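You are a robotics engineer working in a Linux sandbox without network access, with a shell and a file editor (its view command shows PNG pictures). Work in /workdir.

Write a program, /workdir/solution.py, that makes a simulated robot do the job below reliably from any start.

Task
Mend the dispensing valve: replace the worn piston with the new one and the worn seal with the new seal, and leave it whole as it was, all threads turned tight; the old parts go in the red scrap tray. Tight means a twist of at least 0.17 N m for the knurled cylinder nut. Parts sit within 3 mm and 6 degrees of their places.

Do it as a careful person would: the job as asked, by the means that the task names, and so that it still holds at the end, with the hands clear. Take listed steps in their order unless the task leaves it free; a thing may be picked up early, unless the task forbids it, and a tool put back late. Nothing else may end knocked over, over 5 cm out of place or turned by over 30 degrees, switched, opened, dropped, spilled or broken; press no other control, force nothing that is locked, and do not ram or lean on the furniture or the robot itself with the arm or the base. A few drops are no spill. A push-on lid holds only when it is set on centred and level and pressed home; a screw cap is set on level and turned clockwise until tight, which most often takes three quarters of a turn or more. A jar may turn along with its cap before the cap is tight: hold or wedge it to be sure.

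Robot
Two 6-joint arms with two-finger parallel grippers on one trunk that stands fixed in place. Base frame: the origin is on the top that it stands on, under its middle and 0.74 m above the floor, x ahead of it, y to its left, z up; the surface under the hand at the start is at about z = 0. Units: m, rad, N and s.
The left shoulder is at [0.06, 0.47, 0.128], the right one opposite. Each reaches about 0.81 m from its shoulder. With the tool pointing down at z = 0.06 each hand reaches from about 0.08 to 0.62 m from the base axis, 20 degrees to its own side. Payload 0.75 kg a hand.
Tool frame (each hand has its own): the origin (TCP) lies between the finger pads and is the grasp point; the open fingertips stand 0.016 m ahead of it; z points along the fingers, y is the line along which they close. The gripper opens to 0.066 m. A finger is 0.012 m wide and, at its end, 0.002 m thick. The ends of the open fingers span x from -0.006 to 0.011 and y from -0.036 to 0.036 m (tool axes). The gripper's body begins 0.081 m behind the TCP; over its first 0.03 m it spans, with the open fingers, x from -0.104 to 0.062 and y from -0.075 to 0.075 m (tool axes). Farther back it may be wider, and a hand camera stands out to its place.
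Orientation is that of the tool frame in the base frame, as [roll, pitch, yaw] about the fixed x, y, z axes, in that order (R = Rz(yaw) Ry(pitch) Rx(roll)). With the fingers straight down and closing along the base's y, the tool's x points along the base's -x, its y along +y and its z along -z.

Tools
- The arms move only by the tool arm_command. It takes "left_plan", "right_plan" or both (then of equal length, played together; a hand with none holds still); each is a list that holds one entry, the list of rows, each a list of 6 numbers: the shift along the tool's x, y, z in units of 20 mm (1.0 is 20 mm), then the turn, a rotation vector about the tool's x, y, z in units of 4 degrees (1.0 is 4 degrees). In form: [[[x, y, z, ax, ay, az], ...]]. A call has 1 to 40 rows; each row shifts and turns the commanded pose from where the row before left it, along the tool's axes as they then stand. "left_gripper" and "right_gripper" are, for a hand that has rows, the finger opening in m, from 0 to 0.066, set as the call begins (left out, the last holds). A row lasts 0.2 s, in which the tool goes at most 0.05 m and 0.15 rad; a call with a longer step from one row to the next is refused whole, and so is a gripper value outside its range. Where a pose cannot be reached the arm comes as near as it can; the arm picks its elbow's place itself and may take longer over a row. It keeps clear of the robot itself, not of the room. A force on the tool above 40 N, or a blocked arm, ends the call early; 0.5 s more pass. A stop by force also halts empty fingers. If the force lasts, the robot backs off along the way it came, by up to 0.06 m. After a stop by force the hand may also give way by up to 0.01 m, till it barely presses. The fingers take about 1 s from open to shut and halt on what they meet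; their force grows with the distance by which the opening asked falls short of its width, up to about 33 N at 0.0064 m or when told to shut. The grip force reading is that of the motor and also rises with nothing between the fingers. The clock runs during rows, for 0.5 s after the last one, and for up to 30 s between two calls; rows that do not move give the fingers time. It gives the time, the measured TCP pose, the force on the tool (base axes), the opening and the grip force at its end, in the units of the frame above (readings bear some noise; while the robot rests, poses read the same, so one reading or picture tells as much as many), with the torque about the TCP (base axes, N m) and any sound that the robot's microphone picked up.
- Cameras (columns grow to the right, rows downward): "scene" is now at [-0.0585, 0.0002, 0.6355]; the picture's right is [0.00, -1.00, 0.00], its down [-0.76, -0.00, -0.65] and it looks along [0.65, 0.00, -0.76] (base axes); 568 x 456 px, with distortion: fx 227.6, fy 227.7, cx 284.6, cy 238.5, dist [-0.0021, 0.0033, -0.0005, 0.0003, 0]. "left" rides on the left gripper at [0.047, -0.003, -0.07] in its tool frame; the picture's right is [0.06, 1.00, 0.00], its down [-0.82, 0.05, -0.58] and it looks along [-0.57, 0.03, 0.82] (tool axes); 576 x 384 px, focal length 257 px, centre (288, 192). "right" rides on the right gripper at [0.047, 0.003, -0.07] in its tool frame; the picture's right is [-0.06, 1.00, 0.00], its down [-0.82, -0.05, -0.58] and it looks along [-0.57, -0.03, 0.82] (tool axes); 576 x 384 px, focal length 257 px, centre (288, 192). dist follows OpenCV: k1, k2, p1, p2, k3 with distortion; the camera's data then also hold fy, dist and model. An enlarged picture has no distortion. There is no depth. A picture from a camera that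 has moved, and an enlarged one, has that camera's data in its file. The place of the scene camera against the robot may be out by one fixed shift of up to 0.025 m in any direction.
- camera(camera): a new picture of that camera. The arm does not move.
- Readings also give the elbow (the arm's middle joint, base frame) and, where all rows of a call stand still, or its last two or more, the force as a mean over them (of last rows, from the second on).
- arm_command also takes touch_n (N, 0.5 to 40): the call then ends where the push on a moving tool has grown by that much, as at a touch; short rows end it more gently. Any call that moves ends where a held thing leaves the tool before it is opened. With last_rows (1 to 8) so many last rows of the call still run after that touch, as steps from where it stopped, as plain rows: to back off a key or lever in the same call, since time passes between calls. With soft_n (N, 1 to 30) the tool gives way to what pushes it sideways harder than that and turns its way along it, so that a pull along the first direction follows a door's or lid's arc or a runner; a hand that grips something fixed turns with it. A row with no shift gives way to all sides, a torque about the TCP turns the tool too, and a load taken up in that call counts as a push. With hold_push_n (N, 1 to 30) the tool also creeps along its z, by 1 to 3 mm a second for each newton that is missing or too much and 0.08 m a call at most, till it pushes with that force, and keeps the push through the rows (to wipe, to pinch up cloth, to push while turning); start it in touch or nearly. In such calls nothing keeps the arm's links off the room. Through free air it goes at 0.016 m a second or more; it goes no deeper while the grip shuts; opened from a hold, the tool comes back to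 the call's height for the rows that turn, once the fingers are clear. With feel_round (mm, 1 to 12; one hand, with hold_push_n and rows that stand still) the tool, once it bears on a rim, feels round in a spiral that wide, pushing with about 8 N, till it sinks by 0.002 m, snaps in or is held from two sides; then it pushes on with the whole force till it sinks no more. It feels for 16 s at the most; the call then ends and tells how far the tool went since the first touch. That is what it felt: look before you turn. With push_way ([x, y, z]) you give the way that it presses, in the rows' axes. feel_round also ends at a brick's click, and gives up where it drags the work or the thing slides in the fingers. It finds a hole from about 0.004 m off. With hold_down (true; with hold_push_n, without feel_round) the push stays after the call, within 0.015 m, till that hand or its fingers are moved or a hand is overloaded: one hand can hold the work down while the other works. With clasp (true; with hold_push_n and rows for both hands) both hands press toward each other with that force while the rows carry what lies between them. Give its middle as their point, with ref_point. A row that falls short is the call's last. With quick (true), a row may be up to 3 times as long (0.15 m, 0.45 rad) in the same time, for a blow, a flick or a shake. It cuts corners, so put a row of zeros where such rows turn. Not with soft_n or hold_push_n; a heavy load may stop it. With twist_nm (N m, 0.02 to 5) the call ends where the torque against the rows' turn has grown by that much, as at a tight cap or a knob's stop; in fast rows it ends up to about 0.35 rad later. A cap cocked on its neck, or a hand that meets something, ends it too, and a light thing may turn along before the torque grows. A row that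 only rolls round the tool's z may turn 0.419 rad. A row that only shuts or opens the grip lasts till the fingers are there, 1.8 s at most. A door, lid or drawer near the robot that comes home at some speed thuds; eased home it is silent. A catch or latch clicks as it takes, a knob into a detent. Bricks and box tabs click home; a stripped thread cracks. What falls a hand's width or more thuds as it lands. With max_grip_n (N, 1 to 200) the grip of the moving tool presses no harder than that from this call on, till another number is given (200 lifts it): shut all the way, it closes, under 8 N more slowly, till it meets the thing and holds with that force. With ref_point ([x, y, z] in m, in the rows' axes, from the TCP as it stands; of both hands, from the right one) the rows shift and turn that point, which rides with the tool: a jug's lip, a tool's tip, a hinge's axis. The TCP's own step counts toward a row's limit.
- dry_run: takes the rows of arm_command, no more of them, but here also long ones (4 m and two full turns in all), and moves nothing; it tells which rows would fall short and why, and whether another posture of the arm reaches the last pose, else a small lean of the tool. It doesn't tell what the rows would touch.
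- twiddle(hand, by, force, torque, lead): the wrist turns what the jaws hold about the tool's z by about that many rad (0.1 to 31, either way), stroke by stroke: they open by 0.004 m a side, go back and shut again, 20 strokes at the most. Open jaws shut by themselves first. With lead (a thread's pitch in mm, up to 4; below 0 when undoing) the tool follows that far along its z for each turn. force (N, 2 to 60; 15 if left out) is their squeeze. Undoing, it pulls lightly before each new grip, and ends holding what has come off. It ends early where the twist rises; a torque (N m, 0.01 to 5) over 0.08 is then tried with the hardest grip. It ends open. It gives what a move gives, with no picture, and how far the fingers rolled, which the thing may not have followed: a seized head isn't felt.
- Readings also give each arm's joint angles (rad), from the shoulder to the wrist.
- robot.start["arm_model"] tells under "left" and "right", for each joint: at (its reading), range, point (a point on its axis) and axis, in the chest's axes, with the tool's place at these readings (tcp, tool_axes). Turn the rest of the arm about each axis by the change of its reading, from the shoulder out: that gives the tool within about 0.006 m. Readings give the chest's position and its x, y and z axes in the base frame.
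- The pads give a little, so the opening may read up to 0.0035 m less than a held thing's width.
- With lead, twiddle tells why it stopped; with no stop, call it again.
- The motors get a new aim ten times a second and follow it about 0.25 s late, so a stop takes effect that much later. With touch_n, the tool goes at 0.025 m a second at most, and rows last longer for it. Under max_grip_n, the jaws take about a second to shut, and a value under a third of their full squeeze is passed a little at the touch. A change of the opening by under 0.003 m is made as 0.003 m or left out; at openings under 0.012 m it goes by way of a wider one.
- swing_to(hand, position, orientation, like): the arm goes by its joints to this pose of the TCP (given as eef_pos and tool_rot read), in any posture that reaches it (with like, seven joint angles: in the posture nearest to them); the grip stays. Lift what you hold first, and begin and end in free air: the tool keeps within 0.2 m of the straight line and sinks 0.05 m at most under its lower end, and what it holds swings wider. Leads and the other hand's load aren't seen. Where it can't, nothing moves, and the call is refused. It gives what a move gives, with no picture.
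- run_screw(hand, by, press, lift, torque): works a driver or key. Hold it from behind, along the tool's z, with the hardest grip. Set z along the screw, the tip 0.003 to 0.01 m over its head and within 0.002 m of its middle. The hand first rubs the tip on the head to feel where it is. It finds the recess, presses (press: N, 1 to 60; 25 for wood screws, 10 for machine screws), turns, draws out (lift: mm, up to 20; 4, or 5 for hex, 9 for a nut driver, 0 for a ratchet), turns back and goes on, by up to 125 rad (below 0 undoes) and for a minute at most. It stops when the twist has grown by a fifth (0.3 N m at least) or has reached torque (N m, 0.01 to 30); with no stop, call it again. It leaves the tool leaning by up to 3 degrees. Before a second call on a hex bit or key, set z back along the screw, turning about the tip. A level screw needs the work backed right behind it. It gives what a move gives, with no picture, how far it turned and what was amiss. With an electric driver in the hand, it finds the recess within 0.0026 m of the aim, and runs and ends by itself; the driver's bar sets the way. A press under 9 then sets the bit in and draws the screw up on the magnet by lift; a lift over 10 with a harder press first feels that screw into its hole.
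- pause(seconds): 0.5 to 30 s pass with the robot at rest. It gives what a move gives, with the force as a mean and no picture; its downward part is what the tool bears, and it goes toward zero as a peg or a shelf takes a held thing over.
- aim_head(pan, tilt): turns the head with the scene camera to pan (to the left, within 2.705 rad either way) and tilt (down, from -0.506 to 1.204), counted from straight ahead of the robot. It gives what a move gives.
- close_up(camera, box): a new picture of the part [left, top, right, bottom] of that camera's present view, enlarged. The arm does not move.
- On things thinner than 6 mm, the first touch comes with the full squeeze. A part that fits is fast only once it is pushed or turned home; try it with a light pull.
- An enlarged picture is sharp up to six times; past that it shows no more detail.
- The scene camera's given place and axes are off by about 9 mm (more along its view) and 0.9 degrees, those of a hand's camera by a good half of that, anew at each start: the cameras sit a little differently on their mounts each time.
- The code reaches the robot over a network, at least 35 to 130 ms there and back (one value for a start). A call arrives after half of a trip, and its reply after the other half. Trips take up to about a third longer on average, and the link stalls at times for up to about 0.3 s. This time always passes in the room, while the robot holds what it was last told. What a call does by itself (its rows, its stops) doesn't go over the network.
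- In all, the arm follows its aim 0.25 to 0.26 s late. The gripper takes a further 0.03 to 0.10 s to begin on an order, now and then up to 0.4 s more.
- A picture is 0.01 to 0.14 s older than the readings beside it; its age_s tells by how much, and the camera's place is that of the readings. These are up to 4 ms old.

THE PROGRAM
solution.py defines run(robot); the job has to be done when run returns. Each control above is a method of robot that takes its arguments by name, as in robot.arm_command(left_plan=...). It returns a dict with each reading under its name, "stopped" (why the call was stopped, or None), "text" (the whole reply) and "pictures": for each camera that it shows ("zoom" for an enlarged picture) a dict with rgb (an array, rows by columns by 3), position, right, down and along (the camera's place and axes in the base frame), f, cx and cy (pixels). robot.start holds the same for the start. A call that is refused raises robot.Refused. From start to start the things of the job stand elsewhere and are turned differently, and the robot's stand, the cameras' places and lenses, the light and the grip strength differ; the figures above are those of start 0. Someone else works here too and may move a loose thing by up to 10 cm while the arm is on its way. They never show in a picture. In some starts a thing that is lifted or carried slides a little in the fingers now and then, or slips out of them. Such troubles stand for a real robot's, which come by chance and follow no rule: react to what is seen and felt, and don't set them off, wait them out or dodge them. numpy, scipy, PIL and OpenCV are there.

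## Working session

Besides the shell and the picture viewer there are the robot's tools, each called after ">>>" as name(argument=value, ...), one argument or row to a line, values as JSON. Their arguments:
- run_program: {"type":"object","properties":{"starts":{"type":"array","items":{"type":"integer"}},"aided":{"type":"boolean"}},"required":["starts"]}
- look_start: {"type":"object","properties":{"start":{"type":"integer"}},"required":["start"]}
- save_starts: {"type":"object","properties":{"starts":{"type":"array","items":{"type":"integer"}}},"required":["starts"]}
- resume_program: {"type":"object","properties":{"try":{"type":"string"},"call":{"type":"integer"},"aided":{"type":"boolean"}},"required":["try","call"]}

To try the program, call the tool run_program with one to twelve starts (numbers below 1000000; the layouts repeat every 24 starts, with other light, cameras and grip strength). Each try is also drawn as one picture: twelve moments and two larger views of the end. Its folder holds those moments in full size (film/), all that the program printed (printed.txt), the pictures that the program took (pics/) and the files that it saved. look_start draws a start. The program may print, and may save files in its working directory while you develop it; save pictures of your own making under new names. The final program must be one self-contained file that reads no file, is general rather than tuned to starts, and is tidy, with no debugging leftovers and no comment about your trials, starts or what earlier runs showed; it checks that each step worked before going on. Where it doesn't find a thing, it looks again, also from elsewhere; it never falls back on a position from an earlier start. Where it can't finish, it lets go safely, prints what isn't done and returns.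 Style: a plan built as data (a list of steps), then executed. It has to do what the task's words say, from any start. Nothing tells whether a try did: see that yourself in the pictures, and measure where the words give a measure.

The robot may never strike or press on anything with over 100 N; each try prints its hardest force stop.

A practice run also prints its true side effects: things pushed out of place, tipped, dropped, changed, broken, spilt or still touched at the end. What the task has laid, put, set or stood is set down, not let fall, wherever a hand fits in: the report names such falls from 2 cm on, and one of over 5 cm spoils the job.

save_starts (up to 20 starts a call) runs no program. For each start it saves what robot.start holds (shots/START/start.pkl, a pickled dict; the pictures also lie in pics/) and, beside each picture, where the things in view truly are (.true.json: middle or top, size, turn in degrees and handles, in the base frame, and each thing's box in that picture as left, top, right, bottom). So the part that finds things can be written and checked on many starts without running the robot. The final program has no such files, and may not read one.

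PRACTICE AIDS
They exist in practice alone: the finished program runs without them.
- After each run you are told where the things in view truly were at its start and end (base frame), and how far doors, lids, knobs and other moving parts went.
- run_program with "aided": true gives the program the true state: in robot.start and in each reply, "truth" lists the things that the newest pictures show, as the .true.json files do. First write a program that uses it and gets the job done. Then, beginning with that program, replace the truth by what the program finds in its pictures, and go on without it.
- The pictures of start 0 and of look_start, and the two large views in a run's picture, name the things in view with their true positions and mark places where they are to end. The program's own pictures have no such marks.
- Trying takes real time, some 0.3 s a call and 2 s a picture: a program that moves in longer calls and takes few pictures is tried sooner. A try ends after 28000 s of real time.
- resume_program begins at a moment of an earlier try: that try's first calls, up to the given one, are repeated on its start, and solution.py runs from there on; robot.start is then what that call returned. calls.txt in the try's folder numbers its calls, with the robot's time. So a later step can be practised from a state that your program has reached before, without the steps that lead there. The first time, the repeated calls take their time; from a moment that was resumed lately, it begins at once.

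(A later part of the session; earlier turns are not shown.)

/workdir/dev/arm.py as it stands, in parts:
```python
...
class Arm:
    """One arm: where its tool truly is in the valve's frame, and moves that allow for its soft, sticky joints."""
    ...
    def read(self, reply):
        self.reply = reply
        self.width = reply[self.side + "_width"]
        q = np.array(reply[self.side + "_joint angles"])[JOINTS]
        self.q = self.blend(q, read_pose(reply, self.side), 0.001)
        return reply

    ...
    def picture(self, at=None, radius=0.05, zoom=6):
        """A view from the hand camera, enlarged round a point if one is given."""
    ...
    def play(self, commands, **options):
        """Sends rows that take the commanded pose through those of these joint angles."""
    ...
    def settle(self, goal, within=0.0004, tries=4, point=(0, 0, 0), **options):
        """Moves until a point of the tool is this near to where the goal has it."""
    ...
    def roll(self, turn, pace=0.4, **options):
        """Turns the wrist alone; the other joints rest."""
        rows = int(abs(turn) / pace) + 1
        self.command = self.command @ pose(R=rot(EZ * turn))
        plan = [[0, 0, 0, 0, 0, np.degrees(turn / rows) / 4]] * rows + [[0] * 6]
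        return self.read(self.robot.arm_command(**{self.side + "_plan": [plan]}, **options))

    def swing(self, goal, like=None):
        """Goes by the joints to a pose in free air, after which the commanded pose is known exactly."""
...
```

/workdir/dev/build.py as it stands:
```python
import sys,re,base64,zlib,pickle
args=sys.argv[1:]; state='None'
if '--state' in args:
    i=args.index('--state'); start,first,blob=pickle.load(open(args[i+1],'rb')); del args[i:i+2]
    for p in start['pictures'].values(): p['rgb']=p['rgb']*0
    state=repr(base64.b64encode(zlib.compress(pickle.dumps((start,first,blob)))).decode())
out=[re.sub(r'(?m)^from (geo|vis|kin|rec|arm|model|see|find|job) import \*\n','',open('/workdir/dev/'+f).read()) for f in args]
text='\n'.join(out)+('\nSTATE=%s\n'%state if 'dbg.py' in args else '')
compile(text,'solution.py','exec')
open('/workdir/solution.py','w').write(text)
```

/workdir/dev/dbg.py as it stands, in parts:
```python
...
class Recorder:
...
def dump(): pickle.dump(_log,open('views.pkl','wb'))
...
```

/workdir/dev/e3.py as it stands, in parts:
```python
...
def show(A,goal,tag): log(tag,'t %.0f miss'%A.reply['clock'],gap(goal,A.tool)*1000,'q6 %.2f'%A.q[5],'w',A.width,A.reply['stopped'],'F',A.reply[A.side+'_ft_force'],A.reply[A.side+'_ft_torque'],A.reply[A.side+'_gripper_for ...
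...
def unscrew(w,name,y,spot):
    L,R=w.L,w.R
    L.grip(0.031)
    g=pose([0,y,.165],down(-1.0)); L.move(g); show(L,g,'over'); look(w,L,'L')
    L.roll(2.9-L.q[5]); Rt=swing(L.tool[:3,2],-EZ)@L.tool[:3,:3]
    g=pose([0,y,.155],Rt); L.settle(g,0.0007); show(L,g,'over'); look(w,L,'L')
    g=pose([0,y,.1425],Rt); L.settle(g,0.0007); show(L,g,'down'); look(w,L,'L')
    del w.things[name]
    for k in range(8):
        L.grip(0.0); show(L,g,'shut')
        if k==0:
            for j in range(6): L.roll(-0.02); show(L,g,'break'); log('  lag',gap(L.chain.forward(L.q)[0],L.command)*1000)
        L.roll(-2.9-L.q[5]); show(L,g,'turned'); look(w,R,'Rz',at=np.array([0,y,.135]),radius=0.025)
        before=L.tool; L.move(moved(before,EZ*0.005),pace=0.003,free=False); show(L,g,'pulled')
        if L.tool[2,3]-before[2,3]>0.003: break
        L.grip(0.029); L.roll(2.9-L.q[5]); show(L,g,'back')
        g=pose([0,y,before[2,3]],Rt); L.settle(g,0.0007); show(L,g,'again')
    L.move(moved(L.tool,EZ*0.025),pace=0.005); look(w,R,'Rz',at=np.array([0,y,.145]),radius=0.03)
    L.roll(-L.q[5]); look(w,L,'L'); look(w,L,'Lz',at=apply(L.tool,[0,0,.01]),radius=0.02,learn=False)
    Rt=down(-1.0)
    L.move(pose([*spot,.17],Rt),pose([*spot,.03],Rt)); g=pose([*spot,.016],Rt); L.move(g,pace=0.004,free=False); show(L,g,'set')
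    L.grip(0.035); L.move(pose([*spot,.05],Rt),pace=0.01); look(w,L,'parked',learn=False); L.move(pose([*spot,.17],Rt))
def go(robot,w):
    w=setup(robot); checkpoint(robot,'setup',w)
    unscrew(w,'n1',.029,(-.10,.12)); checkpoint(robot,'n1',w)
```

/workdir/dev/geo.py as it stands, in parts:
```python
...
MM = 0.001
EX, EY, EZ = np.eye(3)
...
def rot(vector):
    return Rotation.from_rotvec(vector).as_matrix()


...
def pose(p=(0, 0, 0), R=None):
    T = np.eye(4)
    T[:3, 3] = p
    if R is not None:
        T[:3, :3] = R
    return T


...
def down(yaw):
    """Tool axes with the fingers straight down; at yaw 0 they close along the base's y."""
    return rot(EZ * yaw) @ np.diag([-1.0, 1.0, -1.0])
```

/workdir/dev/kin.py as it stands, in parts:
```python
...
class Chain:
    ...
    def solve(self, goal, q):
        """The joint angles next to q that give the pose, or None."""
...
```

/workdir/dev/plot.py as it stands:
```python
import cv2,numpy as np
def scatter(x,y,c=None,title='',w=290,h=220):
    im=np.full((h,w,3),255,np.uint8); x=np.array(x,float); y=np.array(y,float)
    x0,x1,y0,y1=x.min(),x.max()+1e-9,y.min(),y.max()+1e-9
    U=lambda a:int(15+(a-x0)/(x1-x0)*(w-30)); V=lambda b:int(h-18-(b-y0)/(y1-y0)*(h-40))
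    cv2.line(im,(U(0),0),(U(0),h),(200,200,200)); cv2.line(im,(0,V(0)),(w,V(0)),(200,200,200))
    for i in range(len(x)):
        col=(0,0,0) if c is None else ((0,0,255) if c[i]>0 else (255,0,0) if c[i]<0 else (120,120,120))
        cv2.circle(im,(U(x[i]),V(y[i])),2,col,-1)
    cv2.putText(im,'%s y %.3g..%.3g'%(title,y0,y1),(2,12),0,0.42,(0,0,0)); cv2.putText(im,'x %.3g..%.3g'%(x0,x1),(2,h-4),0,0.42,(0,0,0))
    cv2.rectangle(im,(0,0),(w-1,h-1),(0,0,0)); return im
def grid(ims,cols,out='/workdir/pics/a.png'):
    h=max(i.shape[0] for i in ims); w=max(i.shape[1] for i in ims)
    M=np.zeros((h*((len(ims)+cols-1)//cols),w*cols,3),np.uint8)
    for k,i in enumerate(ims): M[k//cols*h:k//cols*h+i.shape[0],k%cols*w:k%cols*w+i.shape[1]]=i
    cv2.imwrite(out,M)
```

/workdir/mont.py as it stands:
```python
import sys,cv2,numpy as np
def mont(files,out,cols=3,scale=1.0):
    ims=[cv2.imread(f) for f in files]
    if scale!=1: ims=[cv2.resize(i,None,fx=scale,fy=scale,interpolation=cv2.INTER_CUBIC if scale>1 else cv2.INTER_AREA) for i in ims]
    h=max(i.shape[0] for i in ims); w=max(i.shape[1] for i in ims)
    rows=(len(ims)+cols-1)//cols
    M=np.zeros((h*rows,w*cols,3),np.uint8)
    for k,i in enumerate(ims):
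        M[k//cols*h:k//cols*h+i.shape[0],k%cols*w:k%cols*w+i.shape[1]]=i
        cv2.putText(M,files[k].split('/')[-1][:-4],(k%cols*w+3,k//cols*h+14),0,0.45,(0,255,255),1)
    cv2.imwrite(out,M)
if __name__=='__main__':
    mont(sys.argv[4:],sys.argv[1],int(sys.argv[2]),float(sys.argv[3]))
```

```bash
cd /workdir/dev; python3 - <<'E'
s=open('arm.py').read()
s=s.replace('''        self.command = self.command @ pose(R=rot(EZ * turn))
        plan = [[0, 0, 0, 0, 0, np.degrees(turn / rows) / 4]] * rows + [[0] * 6]''','''        self.command = self.command @ pose(R=rot(-EZ * turn))
        plan = [[0, 0, 0, 0, 0, -np.degrees(turn / rows) / 4]] * rows + [[0] * 6]''').replace('"""Turns the wrist alone; the other joints rest."""','"""Turns the wrist alone, anticlockwise as seen from behind; the other joints rest."""')
open('arm.py','w').write(s)
E
cat > e4.py <<'E'
def run(robot):
    robot=Recorder(robot)
    A=Arm(robot,'left'); g=pose([.28,.1,.19],down(-1.0)); A.swing(g)
    q0=A.chain.solve(g,A.q); out=[]
    mid=np.array([0,-14,-4,0,0,0])*MM; amp=np.array([10,30,20,12,15,12])*MM
    def go(u,tag,rows=1):
        c=q0+mid+amp*u
        A.play([c]*rows); A.picture(); out.append((tag,A.reply['clock'],c-q0,A.q-q0,A.reply['left_ft_force']+A.reply['left_ft_torque']))
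    go(0,'s',3)
    for u in np.r_[np.linspace(0,1,9),np.linspace(1,-1,17),np.linspace(-1,1,17)]: go(u,'tri')
    for u in (1,1,1,1,0,0,0,0,-.3,-.3,-.3,-1,-1,-1,-1,0,0,0,0,.7,.7,.7,.8,.8,.8): go(u,'step')
    pickle.dump(out,open('id.pkl','wb'))
E
python3 build.py geo.py kin.py see.py model.py arm.py dbg.py e4.py
```

```text
(no output)
```

>>> run_program(
  starts=[1,4],
  aided=true,
)

```text
start 1: the program ran to its end; ended at 60 s after 139 calls; force stops 0; side effects: none; picture: runs/013_start1/film.png
truly, at the start (base frame, m): new seal middle [0.459, 0.02, 0.011], turned -155.0 degrees; new piston middle [0.177, -0.088, 0.029], turned 90.0 degrees; blue air cylinder middle [0.3, 0.05, 0.098], turned -90.0 degrees; knurled cylinder nut middle [0.3, 0.079, 0.131], turned -90.0 degrees; knurled cylinder nut middle [0.3, 0.021, 0.131], turned -90.0 degrees; scrap top [0.3, 0.315, 0.004], turned -90.0 degrees; red scrap tray middle [0.3, 0.315, 0.014], turned -90.0 degrees; black valve coil middle [0.251, -0.385, 0.016], turned -90.0 degrees; blue valve coil middle [0.343, -0.385, 0.016], turned -90.0 degrees; manifold bar middle [0.272, -0.6, 0.035], turned -90.0 degrees; knurled coil nut middle [0.435, -0.466, 0.007], turned -90.0 degrees; blue valve coil middle [0.251, -0.323, 0.016], turned -90.0 degrees; black valve coil middle [0.343, -0.323, 0.016], turned -90.0 degrees; knurled coil nut middle [0.435, -0.408, 0.007], turned -90.0 degrees; knurled coil nut middle [0.435, -0.35, 0.007], turned -90.0 degrees; valve leaflet middle [0.606, 0.123, 0.133], turned -91.0 degrees
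truly, at the end (base frame, m): new seal middle [0.459, 0.02, 0.011], turned -155.0 degrees; new piston middle [0.177, -0.088, 0.029], turned 90.0 degrees; blue air cylinder middle [0.3, 0.05, 0.098], turned -90.0 degrees; knurled cylinder nut middle [0.3, 0.079, 0.131], turned -90.0 degrees; knurled cylinder nut middle [0.3, 0.021, 0.131], turned -90.0 degrees; scrap top [0.3, 0.315, 0.004], turned -90.0 degrees; piston holder middle [0.4, -0.085, 0.019], turned -90.0 degrees; red scrap tray middle [0.3, 0.315, 0.014], turned -90.0 degrees; black valve coil middle [0.251, -0.385, 0.016], turned -90.0 degrees; blue valve coil middle [0.343, -0.385, 0.016], turned -90.0 degrees; manifold bar middle [0.272, -0.6, 0.035], turned -90.0 degrees; valve leaflet middle [0.606, 0.123, 0.133], turned -91.0 degrees; knurled coil nut middle [0.435, -0.466, 0.007], turned -90.0 degrees; blue valve coil middle [0.251, -0.323, 0.016], turned -90.0 degrees; black valve coil middle [0.343, -0.323, 0.016], turned -90.0 degrees; knurled coil nut middle [0.435, -0.408, 0.007], turned -90.0 degrees

start 4: the program ran to its end; ended at 60 s after 139 calls; force stops 0; side effects: none; picture: runs/013_start4/film.png
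truly, at the start (base frame, m): new seal middle [0.26, -0.095, 0.011], turned -114.0 degrees; new piston middle [0.229, -0.01, 0.029], turned 167.0 degrees; blue air cylinder middle [0.3, 0.05, 0.098], turned -90.0 degrees; knurled cylinder nut middle [0.3, 0.079, 0.131], turned -90.0 degrees; knurled cylinder nut middle [0.3, 0.021, 0.131], turned -90.0 degrees; scrap top [0.3, 0.315, 0.004], turned -90.0 degrees; red scrap tray middle [0.3, 0.315, 0.014], turned -90.0 degrees; black valve coil middle [0.251, -0.385, 0.016], turned -90.0 degrees; blue valve coil middle [0.343, -0.385, 0.016], turned -90.0 degrees; manifold bar middle [0.272, -0.6, 0.035], turned -90.0 degrees; knurled coil nut middle [0.435, -0.466, 0.007], turned -90.0 degrees; blue valve coil middle [0.251, -0.323, 0.016], turned -90.0 degrees; black valve coil middle [0.343, -0.323, 0.016], turned -90.0 degrees; knurled coil nut middle [0.435, -0.408, 0.007], turned -90.0 degrees; knurled coil nut middle [0.435, -0.35, 0.007], turned -90.0 degrees; valve leaflet middle [0.599, 0.104, 0.133], turned -93.0 degrees
truly, at the end (base frame, m): new seal middle [0.26, -0.095, 0.011], turned -114.0 degrees; new piston middle [0.229, -0.01, 0.029], turned 167.0 degrees; blue air cylinder middle [0.3, 0.05, 0.098], turned -90.0 degrees; knurled cylinder nut middle [0.3, 0.079, 0.131], turned -90.0 degrees; knurled cylinder nut middle [0.3, 0.021, 0.131], turned -90.0 degrees; scrap top [0.3, 0.315, 0.004], turned -90.0 degrees; piston holder middle [0.4, -0.085, 0.019], turned -90.0 degrees; red scrap tray middle [0.3, 0.315, 0.014], turned -90.0 degrees; black valve coil middle [0.251, -0.385, 0.016], turned -90.0 degrees; blue valve coil middle [0.343, -0.385, 0.016], turned -90.0 degrees; valve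 leaflet middle [0.599, 0.104, 0.133], turned -93.0 degrees; manifold bar middle [0.272, -0.6, 0.035], turned -90.0 degrees; knurled coil nut middle [0.435, -0.466, 0.007], turned -90.0 degrees; blue valve coil middle [0.251, -0.323, 0.016], turned -90.0 degrees; black valve coil middle [0.343, -0.323, 0.016], turned -90.0 degrees; knurled coil nut middle [0.435, -0.408, 0.007], turned -90.0 degrees
```

```bash
cd /workdir/dev; cat > t7.py <<'E'
from plot import *
import pickle
ims=[]
for s in (1,4):
    o=pickle.load(open(f'../runs/013_start{s}/id.pkl','rb'))
    c=np.array([x[2] for x in o])*1000; q=np.array([x[3] for x in o])*1000; t=np.array([x[1] for x in o])
    n=44
    for j in range(6): ims.append(scatter(c[1:n,j],q[1:n,j],np.diff(c[:n,j]),f's{s} j{j} q vs cmd',w=240,h=200))
    for j in range(6): ims.append(scatter(np.r_[t[n:],t[n:]],np.r_[q[n:,j],c[n:,j]],np.r_[np.ones(len(t)-n),-np.ones(len(t)-n)],f's{s} j{j} step',w=240,h=200))
grid(ims,6)
E
python3 t7.py
```

```text
(no output)
```

View /workdir/pics/a.png

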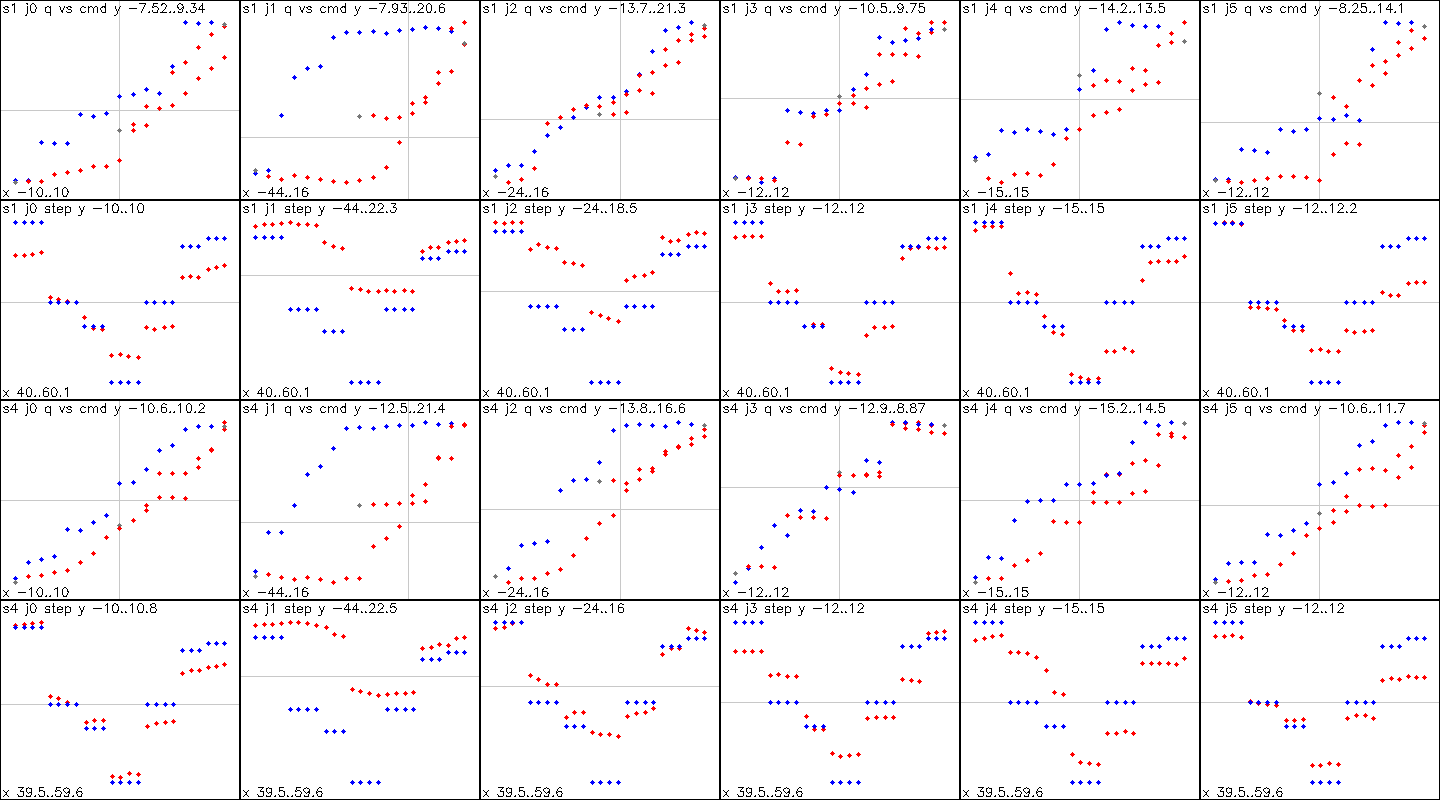

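```bash
cd /workdir/dev; python3 - <<'E'
import pickle,numpy as np
np.set_printoptions(precision=1,suppress=True,linewidth=200,formatter={'float':lambda x:'%5.1f'%x})
o=pickle.load(open('../runs/013_start1/id.pkl','rb'))
for x in o[8:]: print('%4.1f'%x[1],x[2][[0,1,2,4]]*1000,x[3]*1000,(x[2]-x[3])*1000)
E
```

```text
 9.3 [  8.8  12.2  13.5  13.1] [  8.0  11.8  18.6   8.4  10.0  12.9] [  0.7   0.5  -5.1   2.1   3.1  -2.4]
10.1 [ 10.0  16.0  16.0  15.0] [  8.8  16.6  19.9   8.8  10.1  13.5] [  1.2  -0.6  -3.9   3.2   4.9  -1.5]
10.9 [ 10.0  16.0  16.0  15.0] [  9.0  16.7  20.5   8.8  10.0  13.5] [  1.0  -0.7  -4.5   3.2   5.0  -1.5]
11.8 [  8.8  12.2  13.5  13.1] [  9.3  18.9  21.3   8.8  11.5  14.0] [ -0.6  -6.6  -7.8   1.7   1.7  -3.5]
12.6 [  7.5   8.5  11.0  11.2] [  9.2  19.4  20.1   7.7  12.8  13.9] [ -1.7 -10.9  -9.1   1.3  -1.5  -4.9]
13.5 [  6.3   4.7   8.5   9.4] [  9.3  19.5  19.5   7.3  12.6  14.1] [ -3.0 -14.8 -11.0   0.2  -3.2  -6.6]
14.5 [  5.0   1.0   6.0   7.5] [  4.6  19.3  14.8   7.1  12.9  10.2] [  0.4 -18.3  -8.8  -1.1  -5.4  -4.2]
15.3 [  3.7  -2.8   3.5   5.6] [  1.8  19.1   9.7   7.8  13.5   0.4] [  2.0 -21.8  -6.2  -3.3  -7.8   4.1]
16.1 [  2.5  -6.5   1.0   3.7] [  2.2  18.5   6.0   3.1  12.2   1.0] [  0.3 -25.0  -5.0  -0.1  -8.5   2.0]
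17.0 [  1.2 -10.3  -1.5   1.9] [  1.7  18.8   4.7   1.1   5.1   0.5] [ -0.4 -29.1  -6.2   0.4  -3.3   1.0]
17.9 [  0.0 -14.0  -4.0   0.0] [  1.5  18.6   4.7  -1.5   1.7   0.6] [ -1.5 -32.6  -8.7   1.5  -1.7  -0.6]
18.8 [ -1.2 -17.8  -6.5  -1.9] [ -0.3  18.7   2.6  -1.5  -5.1  -1.0] [ -0.9 -36.4  -9.1   0.0   3.2  -0.5]
19.6 [ -2.5 -21.5  -9.0  -3.7] [ -0.6  17.8   0.4  -1.9  -6.0  -1.2] [ -1.9 -39.3  -9.4  -1.1   2.3  -1.8]
20.4 [ -3.7 -25.3 -11.5  -5.6] [ -0.4  12.6  -1.7  -1.7  -5.4  -1.0] [ -3.3 -37.9  -9.8  -2.8  -0.2  -3.5]
21.3 [ -5.0 -29.0 -14.0  -7.5] [ -3.5  12.2  -3.6  -1.5  -5.2  -4.1] [ -1.5 -41.2 -10.4  -4.5  -2.3  -1.9]
22.2 [ -6.3 -32.8 -16.5  -9.4] [ -3.5  10.8  -7.0 -10.2  -5.7  -3.8] [ -2.8 -43.5  -9.5   2.7  -3.7  -3.7]
23.0 [ -7.5 -36.5 -19.0 -11.2] [ -3.4   4.0 -10.2 -10.5  -5.3  -3.7] [ -4.1 -40.5  -8.8   1.5  -5.9  -5.3]
23.9 [ -8.8 -40.3 -21.5 -13.1] [ -7.3  -5.8 -10.1 -10.0  -9.5  -7.9] [ -1.4 -34.4 -11.4  -0.5  -3.6  -2.6]
24.7 [-10.0 -44.0 -24.0 -15.0] [ -7.4  -6.4 -11.1 -10.0 -10.0  -8.0] [ -2.6 -37.6 -12.9  -2.0  -5.0  -4.0]
25.5 [-10.0 -44.0 -24.0 -15.0] [ -7.5  -5.9 -12.4 -10.1 -10.5  -8.1] [ -2.5 -38.1 -11.6  -1.9  -4.5  -3.9]
26.3 [ -8.8 -40.3 -21.5 -13.1] [ -7.5  -6.9 -13.7 -10.1 -13.6  -8.2] [ -1.3 -33.4  -7.8  -0.4   0.5  -2.3]
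27.2 [ -7.5 -36.5 -19.0 -11.2] [ -7.5  -7.4 -13.3 -10.1 -14.2  -8.3] [ -0.0 -29.1  -5.7   1.1   3.0  -0.7]
28.1 [ -6.3 -32.8 -16.5  -9.4] [ -6.8  -6.8 -10.8 -10.3 -13.0  -8.0] [  0.5 -26.0  -5.7   2.8   3.6   0.5]
29.0 [ -5.0 -29.0 -14.0  -7.5] [ -6.5  -7.1  -0.9  -5.6 -12.7  -7.7] [  1.5 -21.9 -13.1  -0.4   5.2   1.7]
29.9 [ -3.7 -25.3 -11.5  -5.6] [ -6.3  -7.5   0.4  -5.8 -13.2  -7.5] [  2.6 -17.8 -11.9   1.3   7.6   3.0]
30.7 [ -2.5 -21.5  -9.0  -3.7] [ -5.9  -7.9   2.1  -2.3 -11.2  -7.4] [  3.4 -13.6 -11.1  -0.7   7.5   4.4]
31.5 [ -1.2 -17.8  -6.5  -1.9] [ -5.8  -7.9   3.1  -2.0  -6.7  -7.6] [  4.6  -9.8  -9.6   0.5   4.8   6.1]
32.4 [  0.0 -14.0  -4.0   0.0] [ -5.2  -7.7   2.8  -0.6  -5.1  -8.1] [  5.2  -6.3  -6.8   0.6   5.1   8.1]
33.3 [  1.2 -10.3  -1.5   1.9] [ -1.4  -7.0   3.7  -0.6  -2.8  -4.4] [  2.7  -3.2  -5.2   2.1   4.7   5.9]
34.1 [  2.5  -6.5   1.0   3.7] [  0.4  -5.4   5.4  -1.1  -2.3  -2.8] [  2.1  -1.1  -4.4   4.1   6.0   5.8]
35.0 [  3.7  -2.8   3.5   5.6] [  0.2  -0.9   9.6   5.6  -1.6  -3.0] [  3.6  -1.8  -6.1  -1.1   7.2   7.5]
35.8 [  5.0   1.0   6.0   7.5] [  0.5   4.3  10.1   5.6   1.7   5.2] [  4.5  -3.3  -4.1   0.4   5.8   0.8]
36.7 [  6.3   4.7   8.5   9.4] [  1.8   7.2  15.2   5.6   2.7   6.8] [  4.5  -2.5  -6.7   1.9   6.7   0.7]
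37.5 [  7.5   8.5  11.0  11.2] [  3.3   9.6  17.3   5.4   3.0   9.4] [  4.2  -1.1  -6.3   3.6   8.3  -0.4]
38.4 [  8.8  12.2  13.5  13.1] [  4.5  19.3  17.3   9.7  11.5  10.4] [  4.3  -7.1  -3.8   0.8   1.6   0.1]
39.2 [ 10.0  16.0  16.0  15.0] [  5.6  20.6  18.1   9.7  13.3  11.8] [  4.4  -4.6  -2.1   2.3   1.7   0.2]
40.0 [ 10.0  16.0  16.0  15.0] [  5.8  20.6  18.5   9.7  13.4  11.9] [  4.2  -4.6  -2.5   2.3   1.6   0.1]
40.9 [ 10.0  16.0  16.0  15.0] [  5.8  21.4  18.2   9.8  14.1  12.1] [  4.2  -5.4  -2.2   2.2   0.9  -0.1]
41.7 [ 10.0  16.0  16.0  15.0] [  6.0  21.5  18.5   9.8  14.2  12.2] [  4.0  -5.5  -2.5   2.2   0.8  -0.2]
42.5 [ 10.0  16.0  16.0  15.0] [  6.1  21.7  18.5   9.8  14.1  11.8] [  3.9  -5.7  -2.5   2.2   0.9   0.2]
43.4 [  0.0 -14.0  -4.0   0.0] [  0.6  22.3  11.3   2.8   5.3  -0.7] [ -0.6 -36.3 -15.3  -2.8  -5.3   0.7]
44.2 [  0.0 -14.0  -4.0   0.0] [  0.3  21.4  12.4   1.6   1.5  -0.8] [ -0.3 -35.4 -16.4  -1.6  -1.5   0.8]
45.0 [  0.0 -14.0  -4.0   0.0] [  0.1  21.1  11.6   1.5   1.8  -0.9] [ -0.1 -35.1 -15.6  -1.5  -1.8   0.9]
45.9 [  0.0 -14.0  -4.0   0.0] [ -0.1  20.7  11.4   1.8   1.5  -1.0] [  0.1 -34.7 -15.4  -1.8  -1.5   1.0]
46.7 [ -3.0 -23.0 -10.0  -4.5] [ -2.0  13.8   7.9  -3.6  -2.7  -2.7] [ -1.0 -36.8 -17.9   0.0  -1.8  -0.9]
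47.5 [ -3.0 -23.0 -10.0  -4.5] [ -3.3  12.0   7.4  -3.4  -5.7  -4.2] [  0.3 -35.0 -17.4  -0.2   1.2   0.6]
48.4 [ -3.0 -23.0 -10.0  -4.5] [ -3.5  11.5   7.1  -3.4  -6.0  -4.2] [  0.5 -34.5 -17.1  -0.2   1.5   0.6]
49.2 [-10.0 -44.0 -24.0 -15.0] [ -6.7  -5.2  -5.5 -10.0 -13.6  -7.3] [ -3.3 -38.8 -18.5  -2.0  -1.4  -4.7]
50.1 [-10.0 -44.0 -24.0 -15.0] [ -6.5  -5.7  -6.3 -10.5 -14.1  -7.1] [ -3.5 -38.3 -17.7  -1.5  -0.9  -4.9]
50.9 [-10.0 -44.0 -24.0 -15.0] [ -6.8  -6.3  -7.0 -10.8 -14.5  -7.5] [ -3.2 -37.7 -17.0  -1.2  -0.5  -4.5]
51.8 [-10.0 -44.0 -24.0 -15.0] [ -7.0  -6.5  -8.0 -10.8 -14.3  -7.4] [ -3.0 -37.5 -16.0  -1.2  -0.7  -4.6]
52.6 [  0.0 -14.0  -4.0   0.0] [ -3.2  -6.1   2.9  -5.0  -9.3  -4.2] [  3.2  -7.9  -6.9   5.0   9.3   4.2]
53.4 [  0.0 -14.0  -4.0   0.0] [ -3.4  -6.4   4.1  -3.8  -9.3  -4.5] [  3.4  -7.6  -8.1   3.8   9.3   4.5]
54.3 [  0.0 -14.0  -4.0   0.0] [ -3.2  -6.1   4.2  -3.8  -8.8  -4.4] [  3.2  -7.9  -8.2   3.8   8.8   4.4]
55.1 [  0.0 -14.0  -4.0   0.0] [ -3.1  -6.4   5.1  -3.7  -9.3  -4.2] [  3.1  -7.6  -9.1   3.7   9.3   4.2]
56.0 [  7.0   7.0  10.0  10.5] [  3.1  10.2  14.3   6.6   4.0   1.5] [  3.9  -3.2  -4.3   1.8   6.5   6.9]
56.8 [  7.0   7.0  10.0  10.5] [  3.1  11.6  13.3   8.1   7.4   1.1] [  3.9  -4.6  -3.3   0.3   3.1   7.3]
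57.6 [  7.0   7.0  10.0  10.5] [  3.1  11.8  13.6   8.1   7.5   1.1] [  3.9  -4.8  -3.6   0.3   3.0   7.3]
58.5 [  8.0  10.0  12.0  12.0] [  4.1  13.7  15.2   8.2   7.5   2.8] [  3.9  -3.7  -3.2   1.4   4.5   6.8]
59.3 [  8.0  10.0  12.0  12.0] [  4.4  14.2  15.7   8.1   7.6   3.0] [  3.6  -4.2  -3.7   1.5   4.4   6.6]
60.1 [  8.0  10.0  12.0  12.0] [  4.5  14.7  15.4   8.2   8.4   3.1] [  3.5  -4.7  -3.4   1.4   3.6   6.5]
```

```bash
cd /workdir/dev
python3 - <<'E'
s=open('e3.py').read()
s=s.replace("L.roll(2.9-L.q[5])","L.roll(-2.9-L.q[5]) ").replace("L.roll(-2.9-L.q[5]); show(L,g,'turned')","L.roll(2.9-L.q[5]); show(L,g,'turned')").replace("for j in range(6): L.roll(-0.02)","for j in range(6): L.roll(0.02)").replace("L.settle(g,0.0007)","L.settle(g,0.0012,2)")
s=s.replace("def go(robot,w):\n","""def pulses(robot):
    A=Arm(robot,'left'); g=pose([.28,.1,.19],down(-1.0)); A.swing(g)
    q0=A.chain.solve(g,A.q); out=[]; rng=np.random.default_rng(0)
    mid=np.array([0,-17,-7,0,0,0])*MM; half=np.array([3,17,6,2,4,3])*MM
    A.play([q0+mid]*3); A.picture()
    for k in range(180):
        q=A.q; sign=np.where(np.abs(q-q0)>0.012,-np.sign(q-q0),rng.choice([-1,1],6))
        u=sign*(half+rng.uniform(-2,12,6)*MM); n=1+k%2
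        A.play([q+mid+u]*n+[q+mid+sign*np.maximum(np.abs(u)-half,0)*0.3]); A.picture()
        out.append((n,u,A.q-q))
    pickle.dump(out,open('id.pkl','wb'))
def go(robot,w):
    if {t['name']:t for t in robot.start['truth']}['new piston']['centre'][1]>-.05: return pulses(robot)
""")
open('e3.py','w').write(s)
E
grep -n "roll" e3.py; python3 build.py geo.py kin.py see.py model.py arm.py dbg.py e3.py
```

```text
34:    L.roll(-2.9-L.q[5]) ; Rt=swing(L.tool[:3,2],-EZ)@L.tool[:3,:3]
41:            for j in range(6): L.roll(0.02); show(L,g,'break'); log('  lag',gap(L.chain.forward(L.q)[0],L.command)*1000)
42:        L.roll(2.9-L.q[5]); show(L,g,'turned'); look(w,R,'Rz',at=np.array([0,y,.135]),radius=0.025)
45:        L.grip(0.029); L.roll(-2.9-L.q[5]) ; show(L,g,'back')
48:    L.roll(-L.q[5]); look(w,L,'L'); look(w,L,'Lz',at=apply(L.tool,[0,0,.01]),radius=0.02,learn=False)
```

>>> run_program(
  starts=[1,4],
  aided=true,
)

```text
start 1: the program ran to its end; ended at 154 s after 91 calls; force stops 0; side effects: none; picture: runs/014_start1/film.png
truly, at the start (base frame, m): new seal middle [0.459, 0.02, 0.011], turned -155.0 degrees; new piston middle [0.177, -0.088, 0.029], turned 90.0 degrees; blue air cylinder middle [0.3, 0.05, 0.098], turned -90.0 degrees; knurled cylinder nut middle [0.3, 0.079, 0.131], turned -90.0 degrees; knurled cylinder nut middle [0.3, 0.021, 0.131], turned -90.0 degrees; scrap top [0.3, 0.315, 0.004], turned -90.0 degrees; red scrap tray middle [0.3, 0.315, 0.014], turned -90.0 degrees; black valve coil middle [0.251, -0.385, 0.016], turned -90.0 degrees; blue valve coil middle [0.343, -0.385, 0.016], turned -90.0 degrees; manifold bar middle [0.272, -0.6, 0.035], turned -90.0 degrees; knurled coil nut middle [0.435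, -0.466, 0.007], turned -90.0 degrees; blue valve coil middle [0.251, -0.323, 0.016], turned -90.0 degrees; black valve coil middle [0.343, -0.323, 0.016], turned -90.0 degrees; knurled coil nut middle [0.435, -0.408, 0.007], turned -90.0 degrees; knurled coil nut middle [0.435, -0.35, 0.007], turned -90.0 degrees; valve leaflet middle [0.606, 0.123, 0.133], turned -91.0 degrees
truly, at the end (base frame, m): new seal middle [0.459, 0.02, 0.011], turned -155.0 degrees; new piston middle [0.177, -0.088, 0.029], turned 90.0 degrees; blue air cylinder middle [0.3, 0.05, 0.098], turned -90.0 degrees; knurled cylinder nut middle [0.201, 0.171, 0.007], turned -114.0 degrees; knurled cylinder nut middle [0.3, 0.021, 0.131], turned -90.0 degrees; scrap top [0.3, 0.315, 0.004], turned -90.0 degrees; red scrap tray middle [0.3, 0.315, 0.014], turned -90.0 degrees; piston holder middle [0.4, -0.085, 0.019], turned -90.0 degrees; blue valve coil middle [0.251, -0.323, 0.016], turned -90.0 degrees; black valve coil middle [0.343, -0.323, 0.016], turned -90.0 degrees; black valve coil middle [0.251, -0.385, 0.016], turned -90.0 degrees; blue valve coil middle [0.343, -0.385, 0.016], turned -90.0 degrees; valve leaflet middle [0.606, 0.123, 0.133], turned -91.0 degrees

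start 4: the program ran to its end; ended at 208 s after 363 calls; force stops 0; side effects: none; picture: runs/014_start4/film.png
truly, at the start (base frame, m): new seal middle [0.26, -0.095, 0.011], turned -114.0 degrees; new piston middle [0.229, -0.01, 0.029], turned 167.0 degrees; blue air cylinder middle [0.3, 0.05, 0.098], turned -90.0 degrees; knurled cylinder nut middle [0.3, 0.079, 0.131], turned -90.0 degrees; knurled cylinder nut middle [0.3, 0.021, 0.131], turned -90.0 degrees; scrap top [0.3, 0.315, 0.004], turned -90.0 degrees; red scrap tray middle [0.3, 0.315, 0.014], turned -90.0 degrees; black valve coil middle [0.251, -0.385, 0.016], turned -90.0 degrees; blue valve coil middle [0.343, -0.385, 0.016], turned -90.0 degrees; manifold bar middle [0.272, -0.6, 0.035], turned -90.0 degrees; knurled coil nut middle [0.435, -0.466, 0.007], turned -90.0 degrees; blue valve coil middle [0.251, -0.323, 0.016], turned -90.0 degrees; black valve coil middle [0.343, -0.323, 0.016], turned -90.0 degrees; knurled coil nut middle [0.435, -0.408, 0.007], turned -90.0 degrees; knurled coil nut middle [0.435, -0.35, 0.007], turned -90.0 degrees; valve leaflet middle [0.599, 0.104, 0.133], turned -93.0 degrees
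truly, at the end (base frame, m): new seal middle [0.26, -0.095, 0.011], turned -114.0 degrees; new piston middle [0.229, -0.01, 0.029], turned 167.0 degrees; blue air cylinder middle [0.3, 0.05, 0.098], turned -90.0 degrees; knurled cylinder nut middle [0.3, 0.079, 0.131], turned -90.0 degrees; knurled cylinder nut middle [0.3, 0.021, 0.131], turned -90.0 degrees; scrap top [0.3, 0.315, 0.004], turned -90.0 degrees; piston holder middle [0.4, -0.085, 0.019], turned -90.0 degrees; red scrap tray middle [0.3, 0.315, 0.014], turned -90.0 degrees; valve leaflet middle [0.599, 0.104, 0.133], turned -93.0 degrees; black valve coil middle [0.251, -0.385, 0.016], turned -90.0 degrees; blue valve coil middle [0.343, -0.385, 0.016], turned -90.0 degrees; manifold bar middle [0.272, -0.6, 0.035], turned -90.0 degrees; knurled coil nut middle [0.435, -0.466, 0.007], turned -90.0 degrees; blue valve coil middle [0.251, -0.323, 0.016], turned -90.0 degrees; black valve coil middle [0.343, -0.323, 0.016], turned -90.0 degrees; knurled coil nut middle [0.435, -0.408, 0.007], turned -90.0 degrees
```

```bash
cd /workdir; tail -n +14 runs/014_start1/log.txt | grep -v lag | sed 's/ F \[.*//' | cut -c1-120; python3 mont.py pics/b.png 4 0.62 runs/014_start1/d009*.jpg runs/014_start1/d01*.jpg; cd dev; python3 - <<'E'
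from plot import *
import pickle
o=pickle.load(open('../runs/014_start4/id.pkl','rb')); ims=[]
for n in (1,2):
    u=np.array([x[1] for x in o if x[0]==n])*1000; d=np.array([x[2] for x in o if x[0]==n])*1000
    for j in range(6): ims.append(scatter(u[:,j],d[:,j],None,f'n{n} j{j}',w=240,h=240))
grid(ims,6)
E
```

```text
R 5 share 0.73 n 229 tcp innovation [  1.79   1.94  -4.33 -26.8  -32.49  15.78]
over t 30 miss [-1.14  0.25 -4.06  2.16  2.81  6.19] q6 -0.03 w 0.0307 None
L 6 share 0.85 n 396 tcp innovation [-0.08  0.02 -0.28  0.32  0.78 -0.57]
over t 36 miss [ 1.08  0.31 -0.3  -0.32 -0.13 -2.52] q6 -2.90 w 0.0307 None
L 7 share 0.83 n 247 tcp innovation [ 0.61 -0.22  0.59  0.2  -4.89 -0.63]
down t 41 miss [ 0.07 -0.26 -1.03  0.12 -1.68  2.38] q6 -2.90 w 0.0307 None
L 8 share 0.84 n 317 tcp innovation [ 0.07  0.02 -0.76  1.13 -0.59  0.2 ]
shut t 42 miss [ 0.12 -0.25 -1.83  1.11 -1.81  2.58] q6 -2.90 w 0.0207 None
break t 43 miss [ 0.12 -0.25 -1.83  1.39 -2.24  5.92] q6 -2.89 w 0.0207 None
break t 44 miss [ 0.1  -0.24 -1.8   0.52 -2.9  29.33] q6 -2.87 w 0.0207 None
break t 45 miss [ 0.18 -0.35 -1.82 -0.41 -3.3  55.88] q6 -2.84 w 0.0207 None
break t 46 miss [ 0.4  -0.49 -1.8  -1.61 -4.74 74.74] q6 -2.82 w 0.0204 None
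break t 47 miss [ 0.61 -0.47 -1.83 -3.57 -2.35 99.37] q6 -2.80 w 0.0204 None
break t 48 miss [  0.63  -0.47  -1.82  -2.84  -3.85 116.36] q6 -2.78 w 0.0204 None
turned t 52 miss [   0.32   -0.82   -1.11   -4.37   -5.31 -487.04] q6 2.90 w 0.0204 None
Rz 9 share 0.86 n 321 tcp innovation [ 1.33  1.07 -1.37  4.09 -1.72  4.55]
pulled t 54 miss [   0.31   -0.82   -1.12   -4.97   -4.7  -486.8 ] q6 2.90 w 0.0204 None
back t 59 miss [-0.02  0.33 -2.43 -5.74 -2.65  5.94] q6 -2.89 w 0.0292 None
again t 63 miss [-0.18  0.99  0.65 -0.21  1.97 -0.21] q6 -2.90 w 0.0292 None
shut t 64 miss [-0.58  0.49  0.86 -1.72  2.04 -0.65] q6 -2.90 w 0.0204 None
turned t 68 miss [  -0.17    0.67    1.46   -4.39   -0.68 -484.54] q6 2.90 w 0.0204 None
Rz 10 share 0.87 n 324 tcp innovation [ 0.75  0.36 -0.62  1.13 -1.73  3.53]
pulled t 70 miss [  -0.19    0.79    1.56   -4.68    0.78 -484.13] q6 2.90 w 0.0204 None
back t 75 miss [-0.03  0.43  0.56 -6.87  0.44  5.1 ] q6 -2.90 w 0.0292 None
again t 75 miss [-0.03  0.43 -0.9  -6.87  0.44  5.1 ] q6 -2.90 w 0.0292 None
shut t 77 miss [-0.2   0.1  -0.88 -8.13  0.12  4.83] q6 -2.90 w 0.0204 None
turned t 80 miss [  -0.07    0.46   -0.17   -6.75   -3.63 -489.82] q6 2.89 w 0.0204 None
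Rz 11 share 0.88 n 323 tcp innovation [ 0.59  0.14 -0.4   1.12 -1.8   2.46]
pulled t 82 miss [  -0.08    0.46   -0.01   -6.59   -2.71 -488.12] q6 2.89 w 0.0204 None
back t 88 miss [ 0.1   0.88 -0.68 -7.62 -1.51 10.04] q6 -2.89 w 0.0292 None
again t 89 miss [ 0.61  0.09  0.62  0.01 -2.91  1.74] q6 -2.90 w 0.0292 None
shut t 91 miss [ 0.33 -0.34  0.61 -2.32 -2.3   1.7 ] q6 -2.90 w 0.0204 None
turned t 94 miss [   0.04   -0.53    1.3    -3.35   -4.22 -490.92] q6 2.89 w 0.0204 None
Rz 12 share 0.92 n 329 tcp innovation [ 0.43  0.18 -0.32  0.78 -1.19  1.54]
pulled t 97 miss [   0.03   -0.53    1.5    -3.91   -2.8  -490.  ] q6 2.89 w 0.0204 None
back t 102 miss [-0.37 -0.82  1.48 -6.13  0.67  1.18] q6 -2.90 w 0.0292 None
again t 102 miss [-0.37 -0.82  0.18 -6.13  0.67  1.18] q6 -2.90 w 0.0292 None
shut t 103 miss [ 0.25 -0.44  0.22 -5.05 -1.72  1.16] q6 -2.90 w 0.0204 None
turned t 107 miss [   0.31   -0.53    0.98   -7.99   -3.64 -486.11] q6 2.90 w 0.0204 None
Rz 13 share 0.91 n 328 tcp innovation [-0.1   0.05  0.17 -0.86  0.53 -0.97]
pulled t 109 miss [   0.31   -0.52    1.08   -8.49   -3.36 -484.44] q6 2.90 w 0.0204 None
back t 114 miss [ -0.1   -0.82  -0.51 -12.17   0.01   8.01] q6 -2.89 w 0.0292 None
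again t 116 miss [ 0.11  0.41 -1.   -1.43  1.04 -0.23] q6 -2.90 w 0.0292 None
shut t 117 miss [-0.23  0.03 -1.01 -2.1   1.5  -1.54] q6 -2.90 w 0.0204 None
turned t 121 miss [   0.11    0.1    -0.22   -3.58   -0.21 -485.53] q6 2.90 w 0.0204 None
Rz 14 share 0.91 n 325 tcp innovation [-0.04 -0.    0.03  0.15  0.01 -0.28]
pulled t 123 miss [   0.      0.23    0.25   -3.42    1.87 -484.08] q6 2.90 w 0.0204 None
back t 128 miss [-0.26  0.47 -0.03 -1.72  3.21  4.12] q6 -2.90 w 0.0292 None
again t 128 miss [-0.26  0.47  0.19 -1.72  3.21  4.12] q6 -2.90 w 0.0292 None
shut t 130 miss [-0.47  0.28  0.2  -3.1   3.28  4.01] q6 -2.90 w 0.0204 None
turned t 133 miss [   0.13    0.21    0.71   -4.01   -0.38 -484.36] q6 2.90 w 0.0204 None
Rz 15 share 0.91 n 327 tcp innovation [ 0.1   0.1  -0.09 -0.   -0.    0.58]
pulled t 136 miss [  -0.09   -0.26    4.79   -5.78    2.67 -483.62] q6 2.90 w 0.0204 None
Rz 16 share 0.97 n 275 tcp innovation [-0.79  0.21  0.38 -1.87  0.26 -4.82]
L 17 share 0.94 n 258 tcp innovation [-0.56  0.17  0.32 -1.7   3.4   0.07]
Lz 18 share 0.73 n 314 tcp innovation [-0.2   0.02 -0.05  0.18 -2.19 -0.19]
set t 147 miss [ 0.58  0.03  0.33 -4.14  0.55 -0.64] q6 0.07 w 0.0204 None
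parked 19 share 0.73 n 129 tcp innovation [-1.55  0.24  0.89 13.12 -8.91  7.44]
```

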